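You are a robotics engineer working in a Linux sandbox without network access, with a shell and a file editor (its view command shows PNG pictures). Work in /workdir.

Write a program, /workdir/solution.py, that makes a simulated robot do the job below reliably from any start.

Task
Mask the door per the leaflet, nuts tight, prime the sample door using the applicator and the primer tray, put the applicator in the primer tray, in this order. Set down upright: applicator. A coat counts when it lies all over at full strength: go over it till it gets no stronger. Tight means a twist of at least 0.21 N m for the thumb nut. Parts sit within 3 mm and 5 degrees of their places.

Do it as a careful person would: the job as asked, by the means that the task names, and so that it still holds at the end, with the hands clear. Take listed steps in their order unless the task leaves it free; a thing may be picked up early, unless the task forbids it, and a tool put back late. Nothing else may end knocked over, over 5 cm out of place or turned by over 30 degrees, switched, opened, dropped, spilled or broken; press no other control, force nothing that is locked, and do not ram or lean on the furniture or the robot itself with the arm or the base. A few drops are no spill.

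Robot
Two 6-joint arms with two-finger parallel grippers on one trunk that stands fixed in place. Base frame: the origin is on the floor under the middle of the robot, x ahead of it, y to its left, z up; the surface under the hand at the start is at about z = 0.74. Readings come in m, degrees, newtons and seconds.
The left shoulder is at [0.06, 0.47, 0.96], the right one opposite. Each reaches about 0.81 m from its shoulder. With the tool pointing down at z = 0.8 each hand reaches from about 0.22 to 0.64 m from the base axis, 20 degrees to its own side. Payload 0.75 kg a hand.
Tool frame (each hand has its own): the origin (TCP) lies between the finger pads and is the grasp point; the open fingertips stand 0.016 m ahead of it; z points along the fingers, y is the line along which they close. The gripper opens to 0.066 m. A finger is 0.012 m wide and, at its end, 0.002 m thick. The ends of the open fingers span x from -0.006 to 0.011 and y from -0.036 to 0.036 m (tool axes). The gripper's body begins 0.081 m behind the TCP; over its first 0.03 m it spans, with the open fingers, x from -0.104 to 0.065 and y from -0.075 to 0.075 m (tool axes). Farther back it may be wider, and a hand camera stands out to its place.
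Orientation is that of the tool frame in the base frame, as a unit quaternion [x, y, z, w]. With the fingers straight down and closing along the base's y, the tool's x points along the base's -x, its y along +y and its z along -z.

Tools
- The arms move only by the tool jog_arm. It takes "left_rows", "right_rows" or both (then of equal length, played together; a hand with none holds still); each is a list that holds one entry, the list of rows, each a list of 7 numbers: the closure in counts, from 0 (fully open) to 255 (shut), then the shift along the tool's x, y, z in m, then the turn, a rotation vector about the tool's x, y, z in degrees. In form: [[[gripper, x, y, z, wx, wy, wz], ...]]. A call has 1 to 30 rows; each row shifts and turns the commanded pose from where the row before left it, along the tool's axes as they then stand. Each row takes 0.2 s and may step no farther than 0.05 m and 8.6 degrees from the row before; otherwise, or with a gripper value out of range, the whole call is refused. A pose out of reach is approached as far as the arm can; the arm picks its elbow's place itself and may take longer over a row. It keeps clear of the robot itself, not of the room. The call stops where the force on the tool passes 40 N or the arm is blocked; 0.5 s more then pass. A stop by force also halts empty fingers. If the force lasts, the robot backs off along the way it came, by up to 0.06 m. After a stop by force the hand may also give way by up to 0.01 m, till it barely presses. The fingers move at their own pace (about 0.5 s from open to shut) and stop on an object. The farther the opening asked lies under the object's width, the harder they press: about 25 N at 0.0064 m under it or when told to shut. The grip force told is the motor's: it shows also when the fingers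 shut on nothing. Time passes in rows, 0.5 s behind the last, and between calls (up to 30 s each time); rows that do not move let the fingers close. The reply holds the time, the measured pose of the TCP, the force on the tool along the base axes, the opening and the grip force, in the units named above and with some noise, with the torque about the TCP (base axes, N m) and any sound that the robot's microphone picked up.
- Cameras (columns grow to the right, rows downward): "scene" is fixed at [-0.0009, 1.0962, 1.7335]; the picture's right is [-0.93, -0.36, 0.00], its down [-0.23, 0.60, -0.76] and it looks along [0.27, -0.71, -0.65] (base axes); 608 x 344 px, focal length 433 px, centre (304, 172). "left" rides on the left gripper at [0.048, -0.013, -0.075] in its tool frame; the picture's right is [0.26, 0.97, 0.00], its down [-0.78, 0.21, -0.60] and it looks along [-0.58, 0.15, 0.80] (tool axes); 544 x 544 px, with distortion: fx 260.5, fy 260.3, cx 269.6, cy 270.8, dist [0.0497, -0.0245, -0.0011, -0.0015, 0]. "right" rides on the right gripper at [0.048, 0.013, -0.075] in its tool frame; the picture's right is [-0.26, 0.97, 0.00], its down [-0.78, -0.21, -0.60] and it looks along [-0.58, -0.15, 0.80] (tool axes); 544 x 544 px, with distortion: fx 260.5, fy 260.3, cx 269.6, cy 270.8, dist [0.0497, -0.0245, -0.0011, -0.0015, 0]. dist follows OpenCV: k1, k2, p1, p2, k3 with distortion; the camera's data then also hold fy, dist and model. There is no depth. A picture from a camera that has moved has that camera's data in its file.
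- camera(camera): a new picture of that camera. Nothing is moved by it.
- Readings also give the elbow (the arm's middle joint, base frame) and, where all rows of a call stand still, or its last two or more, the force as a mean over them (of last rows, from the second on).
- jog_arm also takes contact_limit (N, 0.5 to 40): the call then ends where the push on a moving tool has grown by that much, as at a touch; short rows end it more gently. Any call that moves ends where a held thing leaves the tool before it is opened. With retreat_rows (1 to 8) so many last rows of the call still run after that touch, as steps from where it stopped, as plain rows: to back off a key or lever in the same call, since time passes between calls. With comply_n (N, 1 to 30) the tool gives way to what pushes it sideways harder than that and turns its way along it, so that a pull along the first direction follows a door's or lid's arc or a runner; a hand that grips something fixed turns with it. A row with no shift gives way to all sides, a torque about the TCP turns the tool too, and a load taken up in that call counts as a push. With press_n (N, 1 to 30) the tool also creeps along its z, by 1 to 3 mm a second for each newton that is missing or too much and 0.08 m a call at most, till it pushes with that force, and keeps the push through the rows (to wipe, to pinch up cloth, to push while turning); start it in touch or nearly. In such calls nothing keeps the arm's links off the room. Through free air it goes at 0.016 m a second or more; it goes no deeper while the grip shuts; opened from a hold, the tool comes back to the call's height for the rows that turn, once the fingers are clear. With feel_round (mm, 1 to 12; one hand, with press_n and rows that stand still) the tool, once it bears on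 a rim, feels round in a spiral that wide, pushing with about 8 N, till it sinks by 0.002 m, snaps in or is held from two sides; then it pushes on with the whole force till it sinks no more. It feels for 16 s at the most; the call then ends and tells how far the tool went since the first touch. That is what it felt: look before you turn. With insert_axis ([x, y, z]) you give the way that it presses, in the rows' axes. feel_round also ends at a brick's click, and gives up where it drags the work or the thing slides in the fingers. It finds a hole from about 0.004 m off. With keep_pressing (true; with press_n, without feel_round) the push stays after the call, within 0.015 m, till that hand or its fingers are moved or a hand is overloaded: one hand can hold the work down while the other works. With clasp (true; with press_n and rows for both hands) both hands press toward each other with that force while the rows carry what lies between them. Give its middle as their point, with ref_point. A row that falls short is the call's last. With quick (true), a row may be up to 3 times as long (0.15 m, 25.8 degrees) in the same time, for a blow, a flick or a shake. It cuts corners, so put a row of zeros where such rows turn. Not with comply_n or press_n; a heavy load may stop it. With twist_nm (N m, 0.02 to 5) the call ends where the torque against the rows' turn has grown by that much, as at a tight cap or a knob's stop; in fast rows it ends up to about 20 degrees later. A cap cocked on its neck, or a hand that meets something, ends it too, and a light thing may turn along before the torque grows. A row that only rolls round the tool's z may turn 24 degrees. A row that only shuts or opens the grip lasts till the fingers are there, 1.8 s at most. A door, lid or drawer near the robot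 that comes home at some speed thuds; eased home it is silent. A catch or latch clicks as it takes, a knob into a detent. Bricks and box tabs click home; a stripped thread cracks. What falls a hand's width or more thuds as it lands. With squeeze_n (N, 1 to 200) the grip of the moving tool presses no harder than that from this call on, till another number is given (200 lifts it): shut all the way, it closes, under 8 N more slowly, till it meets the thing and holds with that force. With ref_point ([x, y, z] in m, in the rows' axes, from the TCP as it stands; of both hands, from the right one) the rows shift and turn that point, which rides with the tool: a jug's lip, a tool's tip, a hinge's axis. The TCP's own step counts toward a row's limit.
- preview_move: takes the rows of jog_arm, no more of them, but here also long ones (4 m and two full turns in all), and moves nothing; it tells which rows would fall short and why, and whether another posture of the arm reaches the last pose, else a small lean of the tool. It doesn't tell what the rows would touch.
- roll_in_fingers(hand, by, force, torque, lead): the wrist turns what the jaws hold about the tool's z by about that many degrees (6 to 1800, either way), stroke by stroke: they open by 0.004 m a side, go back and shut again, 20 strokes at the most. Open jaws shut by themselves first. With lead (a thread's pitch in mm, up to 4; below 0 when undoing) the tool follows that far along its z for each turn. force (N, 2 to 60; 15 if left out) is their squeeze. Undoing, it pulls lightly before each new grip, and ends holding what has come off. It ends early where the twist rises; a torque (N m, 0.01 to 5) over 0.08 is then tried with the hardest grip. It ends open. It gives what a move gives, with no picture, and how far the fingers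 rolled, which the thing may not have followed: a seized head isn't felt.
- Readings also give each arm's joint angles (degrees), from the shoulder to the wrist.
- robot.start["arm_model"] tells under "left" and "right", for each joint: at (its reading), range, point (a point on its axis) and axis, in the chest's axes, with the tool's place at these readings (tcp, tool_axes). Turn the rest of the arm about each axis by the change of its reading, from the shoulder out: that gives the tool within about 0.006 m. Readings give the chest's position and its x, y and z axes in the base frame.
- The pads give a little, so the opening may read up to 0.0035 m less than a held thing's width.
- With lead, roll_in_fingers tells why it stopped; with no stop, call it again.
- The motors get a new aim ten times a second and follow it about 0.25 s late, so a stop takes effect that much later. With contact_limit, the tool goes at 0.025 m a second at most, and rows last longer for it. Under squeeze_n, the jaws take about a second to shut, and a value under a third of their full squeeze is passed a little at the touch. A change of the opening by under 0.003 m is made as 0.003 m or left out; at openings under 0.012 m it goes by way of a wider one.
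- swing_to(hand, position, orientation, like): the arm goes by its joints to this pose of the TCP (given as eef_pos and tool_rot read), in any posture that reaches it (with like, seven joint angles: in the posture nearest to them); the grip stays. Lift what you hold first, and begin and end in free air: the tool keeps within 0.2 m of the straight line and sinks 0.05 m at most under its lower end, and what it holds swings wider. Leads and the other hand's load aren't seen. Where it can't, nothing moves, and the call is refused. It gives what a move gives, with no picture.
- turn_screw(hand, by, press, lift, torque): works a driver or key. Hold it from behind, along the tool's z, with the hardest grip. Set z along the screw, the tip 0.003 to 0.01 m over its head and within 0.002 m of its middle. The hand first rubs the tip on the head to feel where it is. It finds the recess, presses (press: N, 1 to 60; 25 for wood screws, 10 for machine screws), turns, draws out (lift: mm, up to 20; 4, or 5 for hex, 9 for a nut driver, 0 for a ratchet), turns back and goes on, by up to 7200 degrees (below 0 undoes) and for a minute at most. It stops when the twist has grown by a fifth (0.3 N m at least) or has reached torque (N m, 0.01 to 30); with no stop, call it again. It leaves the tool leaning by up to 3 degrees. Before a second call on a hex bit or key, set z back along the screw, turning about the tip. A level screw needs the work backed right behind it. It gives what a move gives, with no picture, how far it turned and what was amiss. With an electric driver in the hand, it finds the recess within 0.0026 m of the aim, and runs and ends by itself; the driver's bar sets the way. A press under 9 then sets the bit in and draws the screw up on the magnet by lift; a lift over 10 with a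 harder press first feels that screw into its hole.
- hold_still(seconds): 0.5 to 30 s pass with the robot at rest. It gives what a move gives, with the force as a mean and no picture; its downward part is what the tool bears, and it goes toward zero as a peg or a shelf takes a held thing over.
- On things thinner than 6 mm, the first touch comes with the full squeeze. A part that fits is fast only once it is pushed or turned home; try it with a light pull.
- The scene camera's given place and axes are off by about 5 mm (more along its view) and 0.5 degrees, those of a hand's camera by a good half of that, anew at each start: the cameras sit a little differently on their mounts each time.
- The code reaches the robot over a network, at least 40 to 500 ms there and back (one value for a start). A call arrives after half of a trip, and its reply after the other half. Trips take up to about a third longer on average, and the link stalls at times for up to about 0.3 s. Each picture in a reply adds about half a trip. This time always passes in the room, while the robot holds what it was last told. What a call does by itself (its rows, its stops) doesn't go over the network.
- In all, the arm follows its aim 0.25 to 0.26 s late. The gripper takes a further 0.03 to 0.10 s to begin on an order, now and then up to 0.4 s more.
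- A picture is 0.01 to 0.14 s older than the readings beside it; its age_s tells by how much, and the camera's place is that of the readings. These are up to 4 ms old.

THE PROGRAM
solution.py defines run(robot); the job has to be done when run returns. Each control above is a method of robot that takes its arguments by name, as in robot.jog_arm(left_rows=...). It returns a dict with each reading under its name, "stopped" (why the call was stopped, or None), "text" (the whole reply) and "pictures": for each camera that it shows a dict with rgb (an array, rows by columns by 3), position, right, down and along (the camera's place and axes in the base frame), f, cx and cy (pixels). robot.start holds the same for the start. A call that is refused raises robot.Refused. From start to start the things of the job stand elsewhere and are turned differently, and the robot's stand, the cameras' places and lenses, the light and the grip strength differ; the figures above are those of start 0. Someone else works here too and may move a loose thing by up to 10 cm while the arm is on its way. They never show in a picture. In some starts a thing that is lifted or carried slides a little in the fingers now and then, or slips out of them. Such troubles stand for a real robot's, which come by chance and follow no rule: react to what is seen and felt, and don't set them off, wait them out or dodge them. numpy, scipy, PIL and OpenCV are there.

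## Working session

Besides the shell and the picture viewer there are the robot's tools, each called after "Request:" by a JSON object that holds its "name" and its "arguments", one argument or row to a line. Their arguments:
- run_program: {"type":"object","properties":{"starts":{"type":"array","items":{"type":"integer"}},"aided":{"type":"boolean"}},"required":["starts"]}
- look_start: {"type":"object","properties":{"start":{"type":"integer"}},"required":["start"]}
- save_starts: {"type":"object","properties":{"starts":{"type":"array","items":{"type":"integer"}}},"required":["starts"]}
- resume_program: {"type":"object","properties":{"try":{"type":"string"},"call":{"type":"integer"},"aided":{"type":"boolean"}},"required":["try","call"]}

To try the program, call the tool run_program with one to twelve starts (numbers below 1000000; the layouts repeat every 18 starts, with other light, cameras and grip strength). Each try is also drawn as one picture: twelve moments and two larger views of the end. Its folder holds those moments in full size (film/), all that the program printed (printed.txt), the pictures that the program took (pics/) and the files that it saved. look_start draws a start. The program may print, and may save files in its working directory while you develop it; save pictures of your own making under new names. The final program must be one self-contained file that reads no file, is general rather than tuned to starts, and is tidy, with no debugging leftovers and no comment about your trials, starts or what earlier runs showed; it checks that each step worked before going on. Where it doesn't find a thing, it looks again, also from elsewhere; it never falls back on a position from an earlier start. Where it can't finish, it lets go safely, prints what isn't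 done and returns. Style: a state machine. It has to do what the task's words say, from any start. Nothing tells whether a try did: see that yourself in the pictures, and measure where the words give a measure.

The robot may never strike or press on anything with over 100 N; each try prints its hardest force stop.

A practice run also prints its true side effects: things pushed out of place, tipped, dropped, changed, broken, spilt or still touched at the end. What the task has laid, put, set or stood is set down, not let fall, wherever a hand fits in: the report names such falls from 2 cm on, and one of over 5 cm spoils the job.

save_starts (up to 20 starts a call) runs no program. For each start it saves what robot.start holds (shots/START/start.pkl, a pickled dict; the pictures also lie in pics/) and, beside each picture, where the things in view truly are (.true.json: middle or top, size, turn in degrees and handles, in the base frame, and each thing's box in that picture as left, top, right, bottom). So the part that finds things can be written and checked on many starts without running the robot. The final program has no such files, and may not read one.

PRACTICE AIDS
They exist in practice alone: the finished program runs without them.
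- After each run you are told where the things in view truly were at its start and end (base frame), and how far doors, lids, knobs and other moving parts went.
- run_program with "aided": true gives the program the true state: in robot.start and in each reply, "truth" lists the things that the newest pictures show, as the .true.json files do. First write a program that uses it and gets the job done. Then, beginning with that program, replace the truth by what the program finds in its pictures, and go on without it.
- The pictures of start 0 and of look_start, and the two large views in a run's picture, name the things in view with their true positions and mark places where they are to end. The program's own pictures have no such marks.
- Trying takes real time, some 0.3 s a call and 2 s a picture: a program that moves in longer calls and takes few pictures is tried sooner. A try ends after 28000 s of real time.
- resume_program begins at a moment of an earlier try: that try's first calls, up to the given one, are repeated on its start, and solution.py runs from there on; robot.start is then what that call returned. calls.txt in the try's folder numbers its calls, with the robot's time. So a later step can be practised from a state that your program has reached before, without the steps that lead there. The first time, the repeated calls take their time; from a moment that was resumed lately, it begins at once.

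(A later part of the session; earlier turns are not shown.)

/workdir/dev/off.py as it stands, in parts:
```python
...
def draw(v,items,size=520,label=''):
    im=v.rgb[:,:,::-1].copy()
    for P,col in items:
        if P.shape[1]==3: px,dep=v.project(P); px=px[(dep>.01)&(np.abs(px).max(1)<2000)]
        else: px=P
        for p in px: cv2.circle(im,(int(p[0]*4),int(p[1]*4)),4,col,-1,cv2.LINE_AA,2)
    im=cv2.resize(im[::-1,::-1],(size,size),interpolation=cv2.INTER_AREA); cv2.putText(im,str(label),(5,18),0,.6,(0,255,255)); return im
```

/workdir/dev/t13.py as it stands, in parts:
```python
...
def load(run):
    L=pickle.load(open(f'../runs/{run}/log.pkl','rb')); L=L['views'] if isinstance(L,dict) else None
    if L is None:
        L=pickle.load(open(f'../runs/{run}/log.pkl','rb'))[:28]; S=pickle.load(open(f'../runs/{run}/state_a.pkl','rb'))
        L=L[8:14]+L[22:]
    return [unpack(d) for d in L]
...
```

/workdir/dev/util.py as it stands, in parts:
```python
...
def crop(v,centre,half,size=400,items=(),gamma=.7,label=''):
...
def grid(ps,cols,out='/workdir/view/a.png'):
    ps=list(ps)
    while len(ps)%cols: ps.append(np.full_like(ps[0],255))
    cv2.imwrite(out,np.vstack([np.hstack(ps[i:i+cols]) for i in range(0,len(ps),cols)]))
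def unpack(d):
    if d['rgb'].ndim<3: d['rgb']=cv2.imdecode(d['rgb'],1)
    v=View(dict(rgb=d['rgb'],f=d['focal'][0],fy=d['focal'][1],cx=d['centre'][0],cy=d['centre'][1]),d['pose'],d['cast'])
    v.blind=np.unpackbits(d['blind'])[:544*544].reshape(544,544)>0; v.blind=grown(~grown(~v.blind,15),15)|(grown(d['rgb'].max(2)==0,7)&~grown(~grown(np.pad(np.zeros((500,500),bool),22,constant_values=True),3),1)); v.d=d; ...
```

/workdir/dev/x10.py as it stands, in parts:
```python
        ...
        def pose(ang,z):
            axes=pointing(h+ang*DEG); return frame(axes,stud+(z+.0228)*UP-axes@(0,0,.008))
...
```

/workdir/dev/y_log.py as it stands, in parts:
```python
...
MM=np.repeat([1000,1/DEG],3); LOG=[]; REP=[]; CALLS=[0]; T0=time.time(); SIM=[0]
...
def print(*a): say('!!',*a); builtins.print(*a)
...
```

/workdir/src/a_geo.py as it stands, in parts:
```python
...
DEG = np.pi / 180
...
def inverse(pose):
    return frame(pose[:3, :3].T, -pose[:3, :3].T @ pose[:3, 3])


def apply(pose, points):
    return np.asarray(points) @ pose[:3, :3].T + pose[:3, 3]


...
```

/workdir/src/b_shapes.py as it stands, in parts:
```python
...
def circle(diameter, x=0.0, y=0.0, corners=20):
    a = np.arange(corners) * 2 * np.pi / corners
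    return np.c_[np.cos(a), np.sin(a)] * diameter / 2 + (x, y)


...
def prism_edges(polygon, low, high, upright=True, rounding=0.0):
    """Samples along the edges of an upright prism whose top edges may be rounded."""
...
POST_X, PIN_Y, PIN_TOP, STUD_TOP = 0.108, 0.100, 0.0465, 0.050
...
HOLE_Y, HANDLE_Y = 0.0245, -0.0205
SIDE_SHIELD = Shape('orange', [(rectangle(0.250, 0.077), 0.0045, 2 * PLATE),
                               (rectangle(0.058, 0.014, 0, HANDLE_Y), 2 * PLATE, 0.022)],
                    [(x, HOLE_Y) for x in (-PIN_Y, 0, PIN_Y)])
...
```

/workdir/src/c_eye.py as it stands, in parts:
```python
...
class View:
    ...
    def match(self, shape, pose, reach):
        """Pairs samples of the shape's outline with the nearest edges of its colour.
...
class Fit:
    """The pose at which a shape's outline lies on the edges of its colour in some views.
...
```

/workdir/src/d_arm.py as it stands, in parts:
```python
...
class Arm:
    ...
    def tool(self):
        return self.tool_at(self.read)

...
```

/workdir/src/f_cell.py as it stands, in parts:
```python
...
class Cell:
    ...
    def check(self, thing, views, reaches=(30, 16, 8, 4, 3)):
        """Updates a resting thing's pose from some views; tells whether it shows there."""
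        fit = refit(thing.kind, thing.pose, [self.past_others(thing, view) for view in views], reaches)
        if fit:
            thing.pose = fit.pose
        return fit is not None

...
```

```bash
cd /workdir; cat > dev/show.sh <<'E'
#!/bin/bash
# compact view of a run's log
cat /workdir/runs/$1/out.txt | grep -v "  miss " | grep -v "  check.*\]" | awk '/stroke z/{ if ($4+0>37.3) next } {print}' | sed 's/(the readings are from after the stop).*//; s/the force on the tool passed its limit at//; s/ -1.00 / /; s/; the commanded pose is now the measured one//' | grep -v "${2:-XXXX}" | cut -c1-170
E
chmod +x dev/show.sh; for s in 1 8; do echo "#### $s"; dev/show.sh 024_start$s; done
```

```text
#### 1
   0 == CALIBRATE real 0 cpu 1 sim 0
  64 == SURVEY real 95 cpu 16 sim 128
  64 stock missing [] side  8 438 0 155 | side  25 285 -1 -3 | end s 103 187 0 -1 | end s -69 -292 0 95 | appli -102 -475 2 111 | prime 71 -243 -2 26 | thumb -154 -334 0 
  64 == MOUNT real 105 cpu 25 sim 128
  64 take end shield left lean 0 head 0 at [103.21 187.06  -0.25] -1
  72   hold [ 0.04 -1.39  0.08  0.03  0.22  0.04] True 39 1.00 w 0.013 at [103.78 186.07  28.17]
  75   hold [ 0.   -0.05  0.04  0.   -0.09  0.09] True 39 1.00 w 0.013 at [ -0.13 100.74  50.33]
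  77   hold [ 0.   -0.01 -0.03 -0.   -0.03  0.09] True 39 1.00 w 0.013 at [ -0.04 101.26  40.54]
  79   hold [ 0.   -0.03 -0.05  0.    0.57  0.09] True 39 0.81 w 0.013 at [  0.39 100.6   30.38]
  79   release at [  0.39 100.6   30.38]
  83   sits True [-0.69  0.62  0.92 -0.69  1.    0.37] 139 0.92 -1.00
  83 == MOUNT real 137 cpu 26 sim 179
  83 take end shield left lean -35 head 0 at [ -69.64 -292.48    0.71] 96
  92   hold [-0.54  0.06  0.76  0.07  0.13 -0.07] True 57 0.78 w 0.013 at [ -72.29 -290.61   27.51]
  97   hold [-0.1  -0.05  0.15  0.05 -0.11 -0.06] True 58 0.81 w 0.013 at [ -1.59 -98.52  48.82]
 102   hold [-0.02 -0.12  0.01  0.2  -0.42 -0.27] True 58 0.74 w 0.013 at [ -0.09 -98.48  39.23]
 104   hold [ 0.   -0.03 -0.01 -0.08 -0.03  0.11] True 58 0.75 w 0.013 at [  0.21 -99.36  29.77]
 104   release at [  0.21 -99.36  29.77]
 108   sits True [ 0.97 -0.19  0.52  0.97 -0.26  0.97] 178 0.89 -1.00
 108 == MOUNT real 179 cpu 27 sim 244
 108 take side shield left lean -7 head 180 at [  8.58 438.57  -0.96] 155
 116   hold [-0.53 -2.29  0.2   1.2   0.18  0.2 ] True 44 0.92 w 0.013 at [  6.93 436.6   29.1 ]
 120   hold [-0.08 -0.    0.11 -0.04  0.16  0.13] True 45 0.94 w 0.013 at [82.01  1.19 50.45]
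 124   unsettled [ 0.6  -0.16 -0.04  0.05  0.52  0.17]
 126   hold [0.03 0.05 0.   0.38 0.01 0.07] True 45 0.94 w 0.013 at [84.79 -0.68 49.96]
 128   hold [ 0.02 -0.04 -0.01 -0.19 -0.03  0.  ] True 45 0.94 w 0.013 at [82.15  0.63 51.65]
 132   hold [ 0.03 -0.16 -0.35  0.29 -0.15  0.  ] True 44 0.92 w 0.013 at [82.5   2.31 41.11]
 134   hold [0.04 0.07 0.05 0.35 0.23 0.12] True 43 0.88 w 0.013 at [83.78  1.35 30.2 ]
 134   release at [83.78  1.35 30.2 ]
 138   sits True [ 0.71 -0.77  0.61  0.69 -0.77  0.8   0.67 -0.77  1.  ] 126 0.90 -1.00
 138 == MOUNT real 232 cpu 29 sim 317
 138 take side shield left lean 0 head 0 at [ 25.4  285.21  -1.34] -4
 146   hold [ 0.23 -0.01  0.1  -0.31  0.03 -0.01] True 45 0.88 w 0.013 at [ 24.38 284.69  29.01]
 150   hold [-0.08  0.06 -0.1  -0.08  0.03 -0.03] True 44 0.86 w 0.013 at [-83.99  -0.48  52.9 ]
 152   hold [ 0.12  0.61 -2.19 -0.65 -0.04  0.36] True 43 0.86 w 0.013 at [-82.37  -1.02  51.37]
 154   hold [-0.2   0.02  0.64 -0.97 -0.01  0.02] True 44 0.88 w 0.013 at [-83.36  -0.04  55.95]
 157   hold [-0.31  0.51 -1.25 -1.22 -0.36  0.17] True 45 0.90 w 0.014 at [-82.5   -1.2   50.55]
 159   hold [-0.1  -0.44  1.61 -0.03 -0.06 -0.31] True 45 0.90 w 0.013 at [-83.12   0.    53.4 ]
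 162   hold [-0.17  0.45 -1.61 -1.05 -0.57  0.11] True 44 0.88 w 0.014 at [-83.85  -0.78  50.57]
 164   hold [-0.06 -0.5   1.37  0.62 -0.05 -0.06] True 46 0.90 w 0.013 at [-84.88   0.07  53.5 ]
 167   hold [-0.15  0.26 -1.62 -0.13 -0.68  0.09] True 44 0.92 w 0.013 at [-82.47  -1.19  51.08]
 169   hold [-0.24 -0.26  0.86  0.31  0.02 -0.16] True 43 0.88 w 0.013 at [-82.62   1.05  53.52]
 169 !! mount: the near side shield does not go onto its posts
 169 == RECOVER real 299 cpu 31 sim 390
 171   hold [ 0.09 -0.04  0.26 -0.09 -0.07  0.11] True 44 0.92 w 0.013 at [-82.62   1.49  80.03]
 174   hold [-0.17 -0.13 -0.01  0.58  0.07 -0.  ] True 43 0.86 w 0.013 at [ 27.92 212.11  10.72]
 174 set_down [ 30. 210.   0.] 0
 175   release at [ 30.82 210.74  -0.44]
 178 == SURVEY real 317 cpu 32 sim 412
 199 stock missing [] side  30 210 0 0 | appli -101 -475 1 111 | prime 71 -243 -2 26 | thumb -154 -333 0 0 | thumb 47 -488 1 0
 199 == MOUNT real 343 cpu 33 sim 442
 199 take side shield left lean 0 head 0 at [ 30.76 210.96   0.16] 0
 207   hold [ 0.27 -0.36  0.17 -0.37  0.01 -0.02] True 48 0.91 w 0.013 at [ 28.62 211.49  28.59]
 210   hold [-0.15  0.07 -0.   -0.23  0.03 -0.05] True 46 0.87 w 0.013 at [-84.     0.58  52.63]
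 212   hold [-0.15  0.68 -1.78 -1.2  -0.01  0.36] True 46 0.90 w 0.013 at [-83.35   0.59  50.51]
 214   hold [ 0.02  0.03  0.55 -1.06 -0.03  0.  ] True 47 0.90 w 0.013 at [-84.23   1.95  55.  ]
 218   unsettled [ 0.19 -0.12 -0.59  0.91  1.03  0.04]
 220   hold [ 0.02  0.8  -2.72 -0.94 -0.36  0.09] True 42 0.84 w 0.014 at [-83.11  -0.61  51.03]
 222   hold [-0.25 -0.78  2.6   0.2  -0.09 -0.16] True 47 0.90 w 0.013 at [-84.09   0.94  53.14]
 226   unsettled [ 0.28 -0.44 -0.63  0.73  0.57  0.24]
 228   hold [-0.18  0.7  -2.27 -1.12 -0.45  0.19] True 44 0.88 w 0.014 at [-82.68  -0.39  50.52]
 230   hold [-0.07 -0.71  2.01  0.8  -0.12 -0.23] True 46 0.88 w 0.013 at [-83.6    0.66  52.64]
 234   hold [-0.19 -0.17 -0.68  0.66 -0.89  0.34] True 46 0.94 w 0.013 at [-83.76   2.35  41.99]
 236   hold [ 0.22  0.27 -0.8  -0.54  1.24 -0.02] True 44 0.92 w 0.013 at [-83.72   1.37  31.11]
 236   release at [-83.72   1.37  31.11]
 240   sits True [ 0.16 -0.66  1.47  0.36 -0.66  1.28  0.57 -0.66  1.1 ] 164 0.92 -1.00
 240 == MOUNT real 431 cpu 35 sim 538
 240 take thumb nut left lean 35 head 0 at [-154.   -334.     -0.73] -80
 248   hold [-0.21 -0.75 -0.26 -0.13  0.43  0.02] True 28 0.78 w 0.027 at [-157.   -334.61   31.11]
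 251   hold [ 0.26 -0.1  -0.12  0.15  0.3  -0.19] True 34 0.94 w 0.027 at [108.2    0.73  54.53]
 255   hold [ 0.34 -0.16  0.2   0.44  1.27 -0.42] True 34 0.94 w 0.027 at [108.23   0.65  44.34]
 257   hold [ 0.02 -0.03 -0.07  0.06 -0.06 -0.13] True 34 0.94 w 0.027 at [108.45   0.25  44.4 ]
 257   release at [108.45   0.25  44.4 ]
 261   sits True [ 1.51  0.38 -1.03] 47 0.96 -1.00
 261 == MOUNT real 474 cpu 38 sim 590
 261 take thumb nut right lean 42 head 0 at [  47.98 -488.03    1.04] -40
 271   hold [-0.6  -0.12 -1.07  0.58 -3.82 -0.48] True 24 0.63 w 0.027 at [  48.9  -487.51   31.88]
 274   hold [ 0.31 -0.14  1.39 -0.4   4.15  0.34] True 33 0.87 w 0.027 at [-106.27    0.33   52.94]
 278   unsettled [-0.11  1.74 -2.69 -2.85  1.25 -6.74]
 280   hold [-0.05  0.05  0.11 -0.15  0.52  0.15] True 33 0.87 w 0.027 at [-108.13    0.95   44.78]
 282   hold [ 0.12  0.04 -0.11  0.04  0.33 -0.04] True 34 0.89 w 0.027 at [-107.89    1.18   44.76]
 282   release at [-107.89    1.18   44.76]
 286   sits True [ 1.78  2.58 -1.24] 47 0.96 -1.00
 286 == TIGHTEN real 516 cpu 39 sim 653
 286   strokes left 0 75 -135
 304 STOP stopped in row 16 (left hand):  40 N 
 328   stroke z 37.2 37 0.86 turn 50 drift [-0.32 -0.45 -0.11] twist 0.05 w 0.026 False
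 331   stroke z 37.1 36 0.82 turn 50 drift [-1.08 -1.33 -0.27] twist 0.03 w 0.027 False
 334   stroke z 36.8 38 0.88 turn 50 drift [-0.64 -1.37 -0.15] twist 0.10 w 0.027 False
 338   stroke z 36.7 35 0.80 turn 50 drift [-0.42 -1.31 -0.18] twist 0.08 w 0.026 False
 341   stroke z 36.7 35 0.81 turn 50 drift [-1.03 -1.31 -0.3 ] twist 0.07 w 0.027 False
 344   stroke z 36.4 37 0.86 turn 49 drift [-0.68 -1.62 -0.29] twist 0.08 w 0.027 False
 347   stroke z 36.5 36 0.84 turn 49 drift [-0.97 -1.24 -0.25] twist 0.06 w 0.026 False
 351   stroke z 36.0 36 0.82 turn 50 drift [-0.02  0.38 -0.46] twist 0.07 w 0.027 False
 354   stroke z 35.7 38 0.86 turn 49 drift [-0.21  0.03  0.25] twist 0.24 w 0.027 False
 358 STOP stopped in row 4 (left hand): the torque grew by the amount asked [[2.2, -0.7, 0.4]]
 358   stroke z 35.8 36 0.86 turn 15 drift [-0.09  0.4  -0.13] twist -0.35 w 0.026 True
 362 STOP stopped in row 4 (left hand): the torque grew by the amount asked [[25.0, -13.7, 4.9]]
 362   stroke z 35.6 36 0.86 turn 3 drift [0.85 1.08 0.14] twist -0.38 w 0.027 True
 367 STOP stopped in row 5 (left hand): the torque grew by the amount asked [[1.3, -0.3, 0.8]]
 367   stroke z 35.7 35 0.85 turn 17 drift [-0.03 -0.13 -0.03] twist -0.28 w 0.026 True
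 369 == TIGHTEN real 676 cpu 45 sim 899
 369   strokes left 0 60 -150
 414   stroke z 36.9 35 0.85 turn 50 drift [-0.9  -0.13 -0.09] twist 0.07 w 0.026 False
 417   stroke z 36.8 38 0.93 turn 50 drift [-1.11 -0.62 -0.17] twist 0.14 w 0.027 False
 420   stroke z 36.7 35 0.85 turn 50 drift [-0.81 -0.17 -0.37] twist 0.08 w 0.027 False
 424   stroke z 36.7 40 0.93 turn 50 drift [-1.13 -1.26 -0.36] twist 0.02 w 0.026 False
 427   stroke z 36.5 39 0.89 turn 49 drift [-0.39 -0.66  0.02] twist 0.30 w 0.026 False
 430 STOP stopped in row 5 (left hand): the torque grew by the amount asked [[0.3, 0.2, 0.3]]
 430   stroke z 36.3 39 0.93 turn 21 drift [-0.67  0.35 -0.  ] twist -0.28 w 0.026 True
 433 STOP stopped in row 4 (left hand): the torque grew by the amount asked [[1.1, 0.5, 0.8]]
 433   stroke z 36.5 39 0.95 turn 6 drift [0.15 1.33 0.28] twist -0.24 w 0.027 True
 436 STOP stopped in row 4 (left hand): the torque grew by the amount asked [[-0.5, 1.1, -0.1]]
 436   stroke z 36.0 37 0.90 turn 3 drift [1.03 1.25 0.18] twist -0.24 w 0.026 True
 438 == DIP real 859 cpu 50 sim 1122
 438 take applicator right lean 0 head 0 at [-101.87 -475.75    1.93] 111
 447   hold [-0.18  0.24  0.43 -0.03  0.27  0.11] True 46 0.96 w 0.023 at [-103.09 -474.07   30.41]
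 450   hold [-0.06 -0.18 -0.53  0.94 -0.99  0.05] True 41 0.76 w 0.023 at [-120.01 -260.38   14.43]
 450 set_down [-120. -260.    0.] 90
 451   release at [-118.95 -258.17    0.52]
 454 take applicator left lean 42 head 0 at [-118.23 -258.62    0.84] -90
 462   hold [-0.87 -0.14 -0.25 -0.15  0.02  0.59] True 41 0.65 w 0.023 at [-121.36 -259.29   29.19]
 465   hold [-0.18 -0.21  0.15  0.42 -0.53 -0.1 ] True 52 0.91 w 0.023 at [  71.43 -242.41   34.36]
 472   hold [ 0.01 -0.02  0.04 -0.06 -0.01 -0.02] True 57 0.95 w 0.023 at [  69.16 -244.78   42.75]
 472 == WIPE real 914 cpu 56 sim 1202
 475   hold [ 0.17  0.17 -0.1  -0.51 -0.04  0.17] True 40 0.65 w 0.023 at [-0.88  0.47 39.94]
 482   hold [ 0.53 -0.26 -0.51  0.71  1.3  -0.25] True 43 0.66 w 0.023 at [-2.39  1.76 56.83]
 487   coat
 [[0.09 0.05 0.08 0.08 0.08]
 [0.   0.   0.   0.   0.  ]
 [0.   0.   0.   0.   0.  ]
 [0.01 0.   0.   0.   0.05]]
 487 == WIPE real 950 cpu 58 sim 1250
 490   hold [-0.04 -0.01  0.04 -0.06 -0.08 -0.11] True 37 0.57 w 0.023 at [-1.   -1.47 43.82]
 497   hold [ 0.25 -0.31 -0.52  0.41  0.74 -0.23] True 42 0.66 w 0.023 at [-1.12  0.18 55.64]
 502   coat
 [[0.09 0.07 0.08 0.08 0.09]
 [0.   0.   0.   0.   0.  ]
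 [0.   0.   0.   0.   0.03]
 [0.04 0.   0.01 0.03 0.07]]
 502 == STOW real 982 cpu 60 sim 1295
 505   hold [ 0.01 -0.11  0.07  0.26 -0.31 -0.22] True 57 0.95 w 0.023 at [  70.7  -246.49   35.88]
 508 set_down [  71.75 -245.36   10.  ] -48
 509   release at [  72.37 -245.24   12.03]
 512 == FINISH real 997 cpu 61 sim 1316
 513 == END real 1000 cpu 61 sim 1322
#### 8
   0 == CALIBRATE real 0 cpu 1 sim 0
  64 == SURVEY real 101 cpu 15 sim 149
  64 stock missing [] side  20 493 -1 -176 | side  -50 307 -1 8 | end s -16 -205 0 7 | end s 86 199 0 -1 | appli 2 -431 0 93 | prime 162 -431 -1 41 | thumb -31 -301 0 0 |
  64 == MOUNT real 112 cpu 24 sim 149
  64 take end shield left lean 14 head 0 at [ 86.18 199.48  -0.26] -2
  73   hold [-0.07 -1.12 -0.27  0.05  0.01  0.  ] True 58 0.84 w 0.013 at [ 85.18 199.75  25.28]
  76   hold [-0.   -0.01 -0.02 -0.02 -0.02 -0.06] True 58 0.88 w 0.013 at [-2.74 99.62 50.88]
  81   hold [ 0.    0.01 -0.   -0.03  0.02 -0.12] True 57 0.97 w 0.013 at [  0.39 100.93  40.37]
  83   hold [ 0.   -0.03  0.01  0.    0.7   0.  ] True 57 0.84 w 0.013 at [ 1.25 99.64 30.66]
  83   release at [ 1.25 99.64 30.66]
  87   sits True [ 0.49 -0.03  0.9   0.49 -0.05  0.45] 136 0.91 -1.00
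  87 == MOUNT real 155 cpu 25 sim 217
  87 take end shield right lean 14 head 0 at [ -16.28 -205.72    0.47] 8
  95   hold [-0.09  0.71 -0.37  0.04 -0.27  0.24] True 38 1.00 w 0.013 at [ -17.3  -206.27   27.14]
  98   hold [ 0.   -0.02  0.    0.01  0.01  0.04] True 36 0.97 w 0.013 at [  0.96 -99.59  50.76]
 102   unsettled [ 0.46 -1.48 -1.93  0.29  0.4  -0.37]
 104   hold [-0.01  0.04 -0.04 -0.01 -0.11 -0.03] True 36 1.00 w 0.013 at [   0.8  -100.32   37.92]
 106   hold [ 0.01 -0.02  0.04  0.    0.33  0.02] True 37 0.84 w 0.013 at [  1.48 -99.7   30.95]
 106   release at [  1.48 -99.7   30.95]
 110   sits True [1.38 0.07 1.14 1.38 0.62 0.59] 134 0.91 -1.00
 110 == MOUNT real 192 cpu 26 sim 279
 110 take side shield left lean 42 head 0 at [-50.94 307.33  -1.71] 8
 119   hold [ 1.45 -0.37 -1.44 -0.06 -0.07  0.17] True 50 0.83 w 0.013 at [-50.99 307.21  27.87]
 123   hold [-0.18 -0.   -0.19  0.03 -0.05  0.05] True 45 0.51 w 0.013 at [83.71  0.56 54.16]
 125   hold [-0.97  0.1   0.78 -0.47 -0.05  0.35] True 49 0.49 w 0.013 at [82.8  -1.3  44.22]
 127   hold [ 2.93  0.06 -2.77  0.13  0.12 -0.1 ] True 44 0.48 w 0.013 at [82.58  1.35 30.72]
 127   release at [82.58  1.35 30.72]
 131   sits True [0.59 0.02 1.2  0.5  0.02 1.34 0.4  0.02 1.48] 139 0.82 -1.00
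 131 == MOUNT real 237 cpu 28 sim 344
 131 take side shield left lean 7 head 180 at [ 20.53 493.71  -1.74] -176
 138   hold [ 0.51 -2.16  0.05  0.84 -0.32 -0.22] True 63 0.93 w 0.013 at [ 15.69 491.16  26.6 ]
 141   hold [-0.04  0.13 -0.4  -0.42 -0.49 -0.17] True 45 0.69 w 0.013 at [-83.17   1.28  54.44]
 145   hold [ 0.09 -0.    0.12 -0.12  0.07 -0.03] True 49 0.75 w 0.013 at [-85.84   2.43  40.97]
 147   hold [-0.12 -0.03  0.1   0.31 -0.12  0.06] True 48 0.75 w 0.013 at [-84.37   1.23  31.79]
 147   release at [-84.37   1.23  31.79]
 151   sits True [ 0.76 -0.31  1.92  0.74 -0.31  1.88  0.72 -0.31  1.84] 93 0.66 -1.00
 151 == MOUNT real 285 cpu 29 sim 400
 151 take thumb nut right lean 49 head 0 at [ -31.73 -301.45    0.22] -40
 160   hold [-0.07 -0.73 -0.87  0.05  0.21  0.02] True 33 0.89 w 0.027 at [ -33.34 -302.77   31.23]
 164   hold [ 0.21 -0.02  0.01  0.02  0.3   0.05] True 35 0.95 w 0.027 at [108.27   0.08  55.27]
 168   unsettled [ 1.45  0.44  1.96  0.41 -0.36  0.11]
 169 STOP stopped in row 17 (right hand):  40 N 
 170   hold [ 0.07  0.11  0.08 -0.19  0.64  0.32] True 34 0.92 w 0.027 at [108.06   0.9   45.51]
 172   hold [-0.12 -0.07  0.05  0.14 -0.65 -0.11] True 32 0.86 w 0.027 at [111.36   4.18  62.55]
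 174   hold [ 0.08  0.05  0.02 -0.1   0.73  0.17] True 35 0.95 w 0.027 at [113.59   6.06  68.93]
 177 STOP stopped in row 17 (right hand):  40 N 
 178   hold [-0.13  0.11  0.3   0.07 -0.04 -0.03] True 33 0.89 w 0.026 at [107.95   1.06  45.88]
 179 STOP stopped in row 6 (right hand):  40 N 
 180   hold [ 0.07 -0.03  0.07  0.03  0.6   0.02] True 32 0.86 w 0.026 at [108.06   1.1   45.59]
 180   release at [108.06   1.1   45.59]
 184   sits True [1.14 0.99 0.18] 48 0.96 -1.00
 184 == MOUNT real 364 cpu 33 sim 485
 184 take thumb nut right lean -21 head 0 at [ -90.76 -443.03    0.99] 40
 192   hold [-0.67 -0.01 -0.17 -0.08 -0.36 -0.1 ] True 16 0.62 w 0.026 at [ -91.07 -441.84   28.77]
 196   hold [-0.15  0.05  0.03  0.12 -0.16 -0.01] True 14 0.54 w 0.026 at [-106.02   -0.13   57.27]
 199   hold [ 0.03 -0.05  0.01  0.13 -0.04 -0.07] True 19 0.73 w 0.026 at [-109.49    0.1    44.57]
 201   hold [ 0.12 -0.04 -0.14  0.1   0.08 -0.06] True 21 0.81 w 0.026 at [-109.49    0.14   44.77]
 201   release at [-109.49    0.14   44.77]
 205   sits True [0.27 0.61 1.74] 37 0.97 -1.00
 205 == TIGHTEN real 416 cpu 34 sim 545
 205   strokes left 42 -14 -64
 341   stroke z 37.3 44 0.85 turn 50 drift [0.02 0.06 0.15] twist -0.14 w 0.027 False
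 344   stroke z 37.2 45 0.88 turn 49 drift [0.1  0.54 0.06] twist 0.18 w 0.026 False
 347 STOP stopped in row 6 (left hand): the torque grew by the amount asked [[2.2, -1.2, 1.0]]
 347   stroke z 37.1 45 0.87 turn 24 drift [ 1.62 -0.42 -0.23] twist -0.26 w 0.026 True
 352 STOP stopped in row 4 (left hand): the torque grew by the amount asked [[-15.0, 18.6, 0.0]]
 352   stroke z 37.0 43 0.86 turn 3 drift [ 0.66  3.07 -0.11] twist -0.08 w 0.027 True
 356 STOP stopped in row 4 (left hand): the torque grew by the amount asked [[-16.1, 17.4, -0.1]]
 356   stroke z 37.0 44 0.86 turn 3 drift [ 0.2   2.   -0.02] twist -0.13 w 0.027 True
 358 == TIGHTEN real 691 cpu 42 sim 953
 358   strokes left 0 51 -159
 393   unsettled [ 0.25 -1.01 -2.13  0.04 -0.1   0.  ]
 408   stroke z 36.9 35 0.83 turn 154 drift [ 0.36  2.97 -0.81] twist 0.02 w 0.027 False
 411   stroke z 37.1 38 0.88 turn 50 drift [-0.   -0.14 -0.06] twist 0.16 w 0.027 False
 414 STOP stopped in row 5 (left hand): the torque grew by the amount asked [[-1.1, 3.6, 0.1]]
 414   stroke z 37.0 37 0.86 turn 18 drift [0.94 0.76 0.17] twist -0.30 w 0.027 True
 418 STOP stopped in row 4 (left hand): the torque grew by the amount asked [[-1.7, 2.6, 0.4]]
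 418   stroke z 36.8 39 0.91 turn 6 drift [-0.17  0.43  0.04] twist -0.36 w 0.026 True
 421 STOP stopped in row 4 (left hand): the torque grew by the amount asked [[-1.3, 2.3, 0.4]]
 421   stroke z 36.6 38 0.88 turn 11 drift [0.66 1.2  0.61] twist -0.41 w 0.026 True
 423 == DIP real 880 cpu 47 sim 1192
 423 take applicator right lean 28 head 0 at [   2.59 -431.45    0.28] 93
 431   hold [-0.76  1.1   0.28 -0.18  0.    0.07] True 53 0.95 w 0.023 at [   0.93 -431.2    30.51]
 434   hold [-0.01 -0.05 -0.03  0.21 -0.19 -0.09] True 51 1.00 w 0.023 at [ 161.1  -432.29   36.21]
 441   hold [ 0.34  0.31 -0.14 -0.59  0.49  0.11] True 40 0.95 w 0.023 at [ 163.66 -428.45   43.96]
 441 == WIPE real 910 cpu 49 sim 1238
 444   hold [-0.4  -0.25  0.4   0.06 -0.99 -0.27] True 40 1.00 w 0.023 at [-18.58 -38.44  36.01]
 444 set_down [-18. -38.  24.] 90
 445   release at [-16.39 -37.51  26.07]
 448 take applicator left lean 42 head 0 at [-16.04 -37.44  24.28] -90
 457   hold [ 5.04 -4.69 -0.61  1.91  6.57  0.06] True 44 0.57 w 0.023 at [-18.84 -33.37  50.15]
 460   hold [ 0.08 -0.12 -0.34  0.57 -0.07 -0.47] True 45 0.60 w 0.023 at [-0.34  0.74 42.07]
 467   hold [-0.68 -0.02 -0.77 -0.16 -0.84 -0.24] True 42 0.57 w 0.023 at [-1.34  1.68 59.11]
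 472   coat
 [[0.03 0.   0.   0.03 0.  ]
 [0.   0.   0.   0.   0.  ]
 [0.   0.   0.   0.   0.  ]
 [0.   0.   0.   0.   0.  ]]
 472 == WIPE real 976 cpu 53 sim 1335
 475   hold [ 0.02  0.18  0.14 -0.36  0.19  0.31] True 47 0.63 w 0.023 at [-1.31 -1.79 44.96]
 482   hold [-0.43 -0.08 -1.15  0.24 -0.52 -0.62] True 46 0.64 w 0.023 at [ 0.59  1.56 54.75]
 487   coat
 [[0.03 0.   0.   0.03 0.  ]
 [0.   0.   0.   0.   0.  ]
 [0.   0.   0.   0.   0.  ]
 [0.   0.   0.   0.   0.  ]]
 487 == STOW real 1012 cpu 55 sim 1386
 490   hold [-0.29  0.18  0.26 -0.5  -0.37  0.18] True 44 0.61 w 0.023 at [-18.75 -40.4   41.81]
 490 set_down [-18. -38.  24.] -90
 491   release at [-19.82 -40.71  23.95]
 494 take applicator right lean 28 head 0 at [-18.19 -41.29  25.08] 90
 502   hold [-1.89 -2.43  0.34  0.07 -0.71  0.15] True 54 0.96 w 0.023 at [-17.29 -40.89  53.06]
 505   hold [ 0.1  -0.04 -0.16  0.22  0.27 -0.  ] True 50 0.96 w 0.023 at [ 163.25 -427.45   39.96]
 508 set_down [ 160.76 -430.62   10.  ] 41
 509   release at [ 164.34 -429.13   11.96]
 512 == FINISH real 1058 cpu 58 sim 1452
 513 == END real 1060 cpu 58 sim 1457
```

View /workdir/runs/024_start15/film.png

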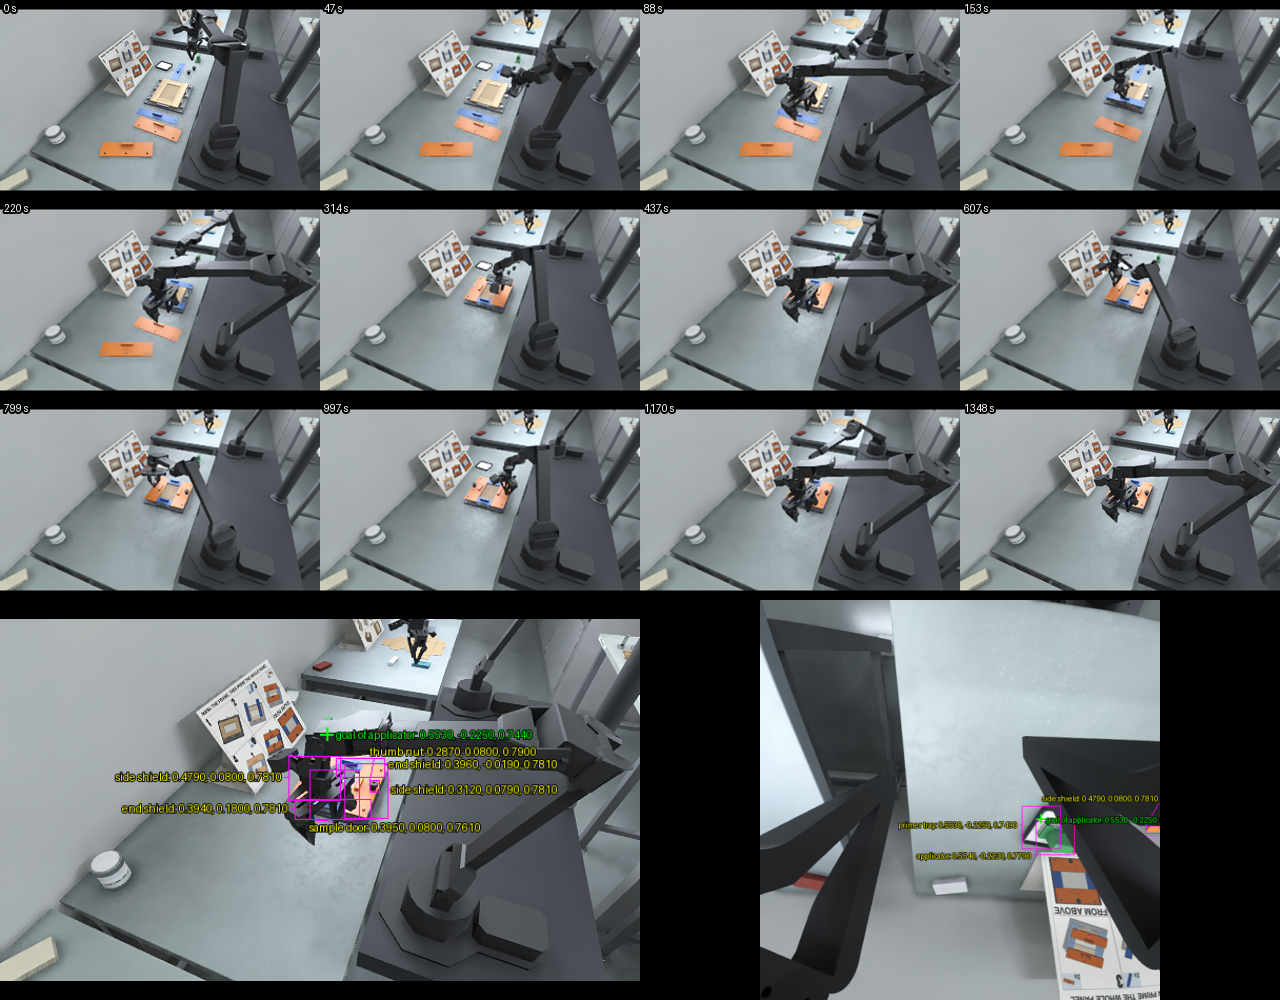

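```bash
cd /workdir/dev; cat > t23.py <<'E'
from off import *
ims=[]
for run,ns in (('024_start1',(210,212,236)),('024_start0',(209,224)),('024_start8',(141,))):
    L=pickle.load(open(f'../runs/{run}/log.pkl','rb'))
    for d in L:
        if d['n'] in ns:
            v=unpack(d); tool=d['tool']; f=Fit(SIDE_SHIELD,tool@inverse(d['hold']),[v],[0.004,0.001,0.004,DEG,4*DEG,DEG],(16,8,4,3),tool[:3,:3])
            m=v.match(SIDE_SHIELD,f.pose,3); print(run,d['n'],f.pose[:3,3]*1000,np.sqrt(np.diag(np.linalg.inv(f.information+np.eye(6))))*MM)
            posts=np.concatenate([prism_edges(circle(.007,x,y,8),.03,STUD_TOP if y==0 else PIN_TOP,False)[:,0] for x in(-POST_X,POST_X) for y in(-PIN_Y,0,PIN_Y)])
            it=[(apply(f.pose,np.concatenate([h[:,0] for h in SIDE_SHIELD.marks])),(255,255,0)),(m[1],(0,0,255)),(posts,(0,255,0))]
            ims.append(draw(v,it,390,d['n'])); ims.append(crop(v,apply(f.pose,(0,HOLE_Y,.003)),.014,390,it,.8))
grid(ims,4)
E
python t23.py
```

```text
024_start1 210 [-83.582  -1.168  52.696] [0.095 0.301 0.657 0.104 1.106 0.1  ]
024_start1 212 [-82.838  -1.375  50.546] [0.091 0.177 0.645 0.104 1.137 0.106]
024_start1 236 [-83.032  -0.372  30.979] [0.067 0.18  0.52  0.1   0.998 0.11 ]
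024_start0 209 [-84.864  -1.795  54.284] [0.06  0.168 0.141 0.092 0.368 0.072]
024_start0 224 [-82.582  -0.76   31.087] [0.058 0.159 0.217 0.081 0.498 0.066]
024_start8 141 [-81.435  -0.131  54.385] [0.121 0.174 0.167 0.199 0.686 0.092]
```

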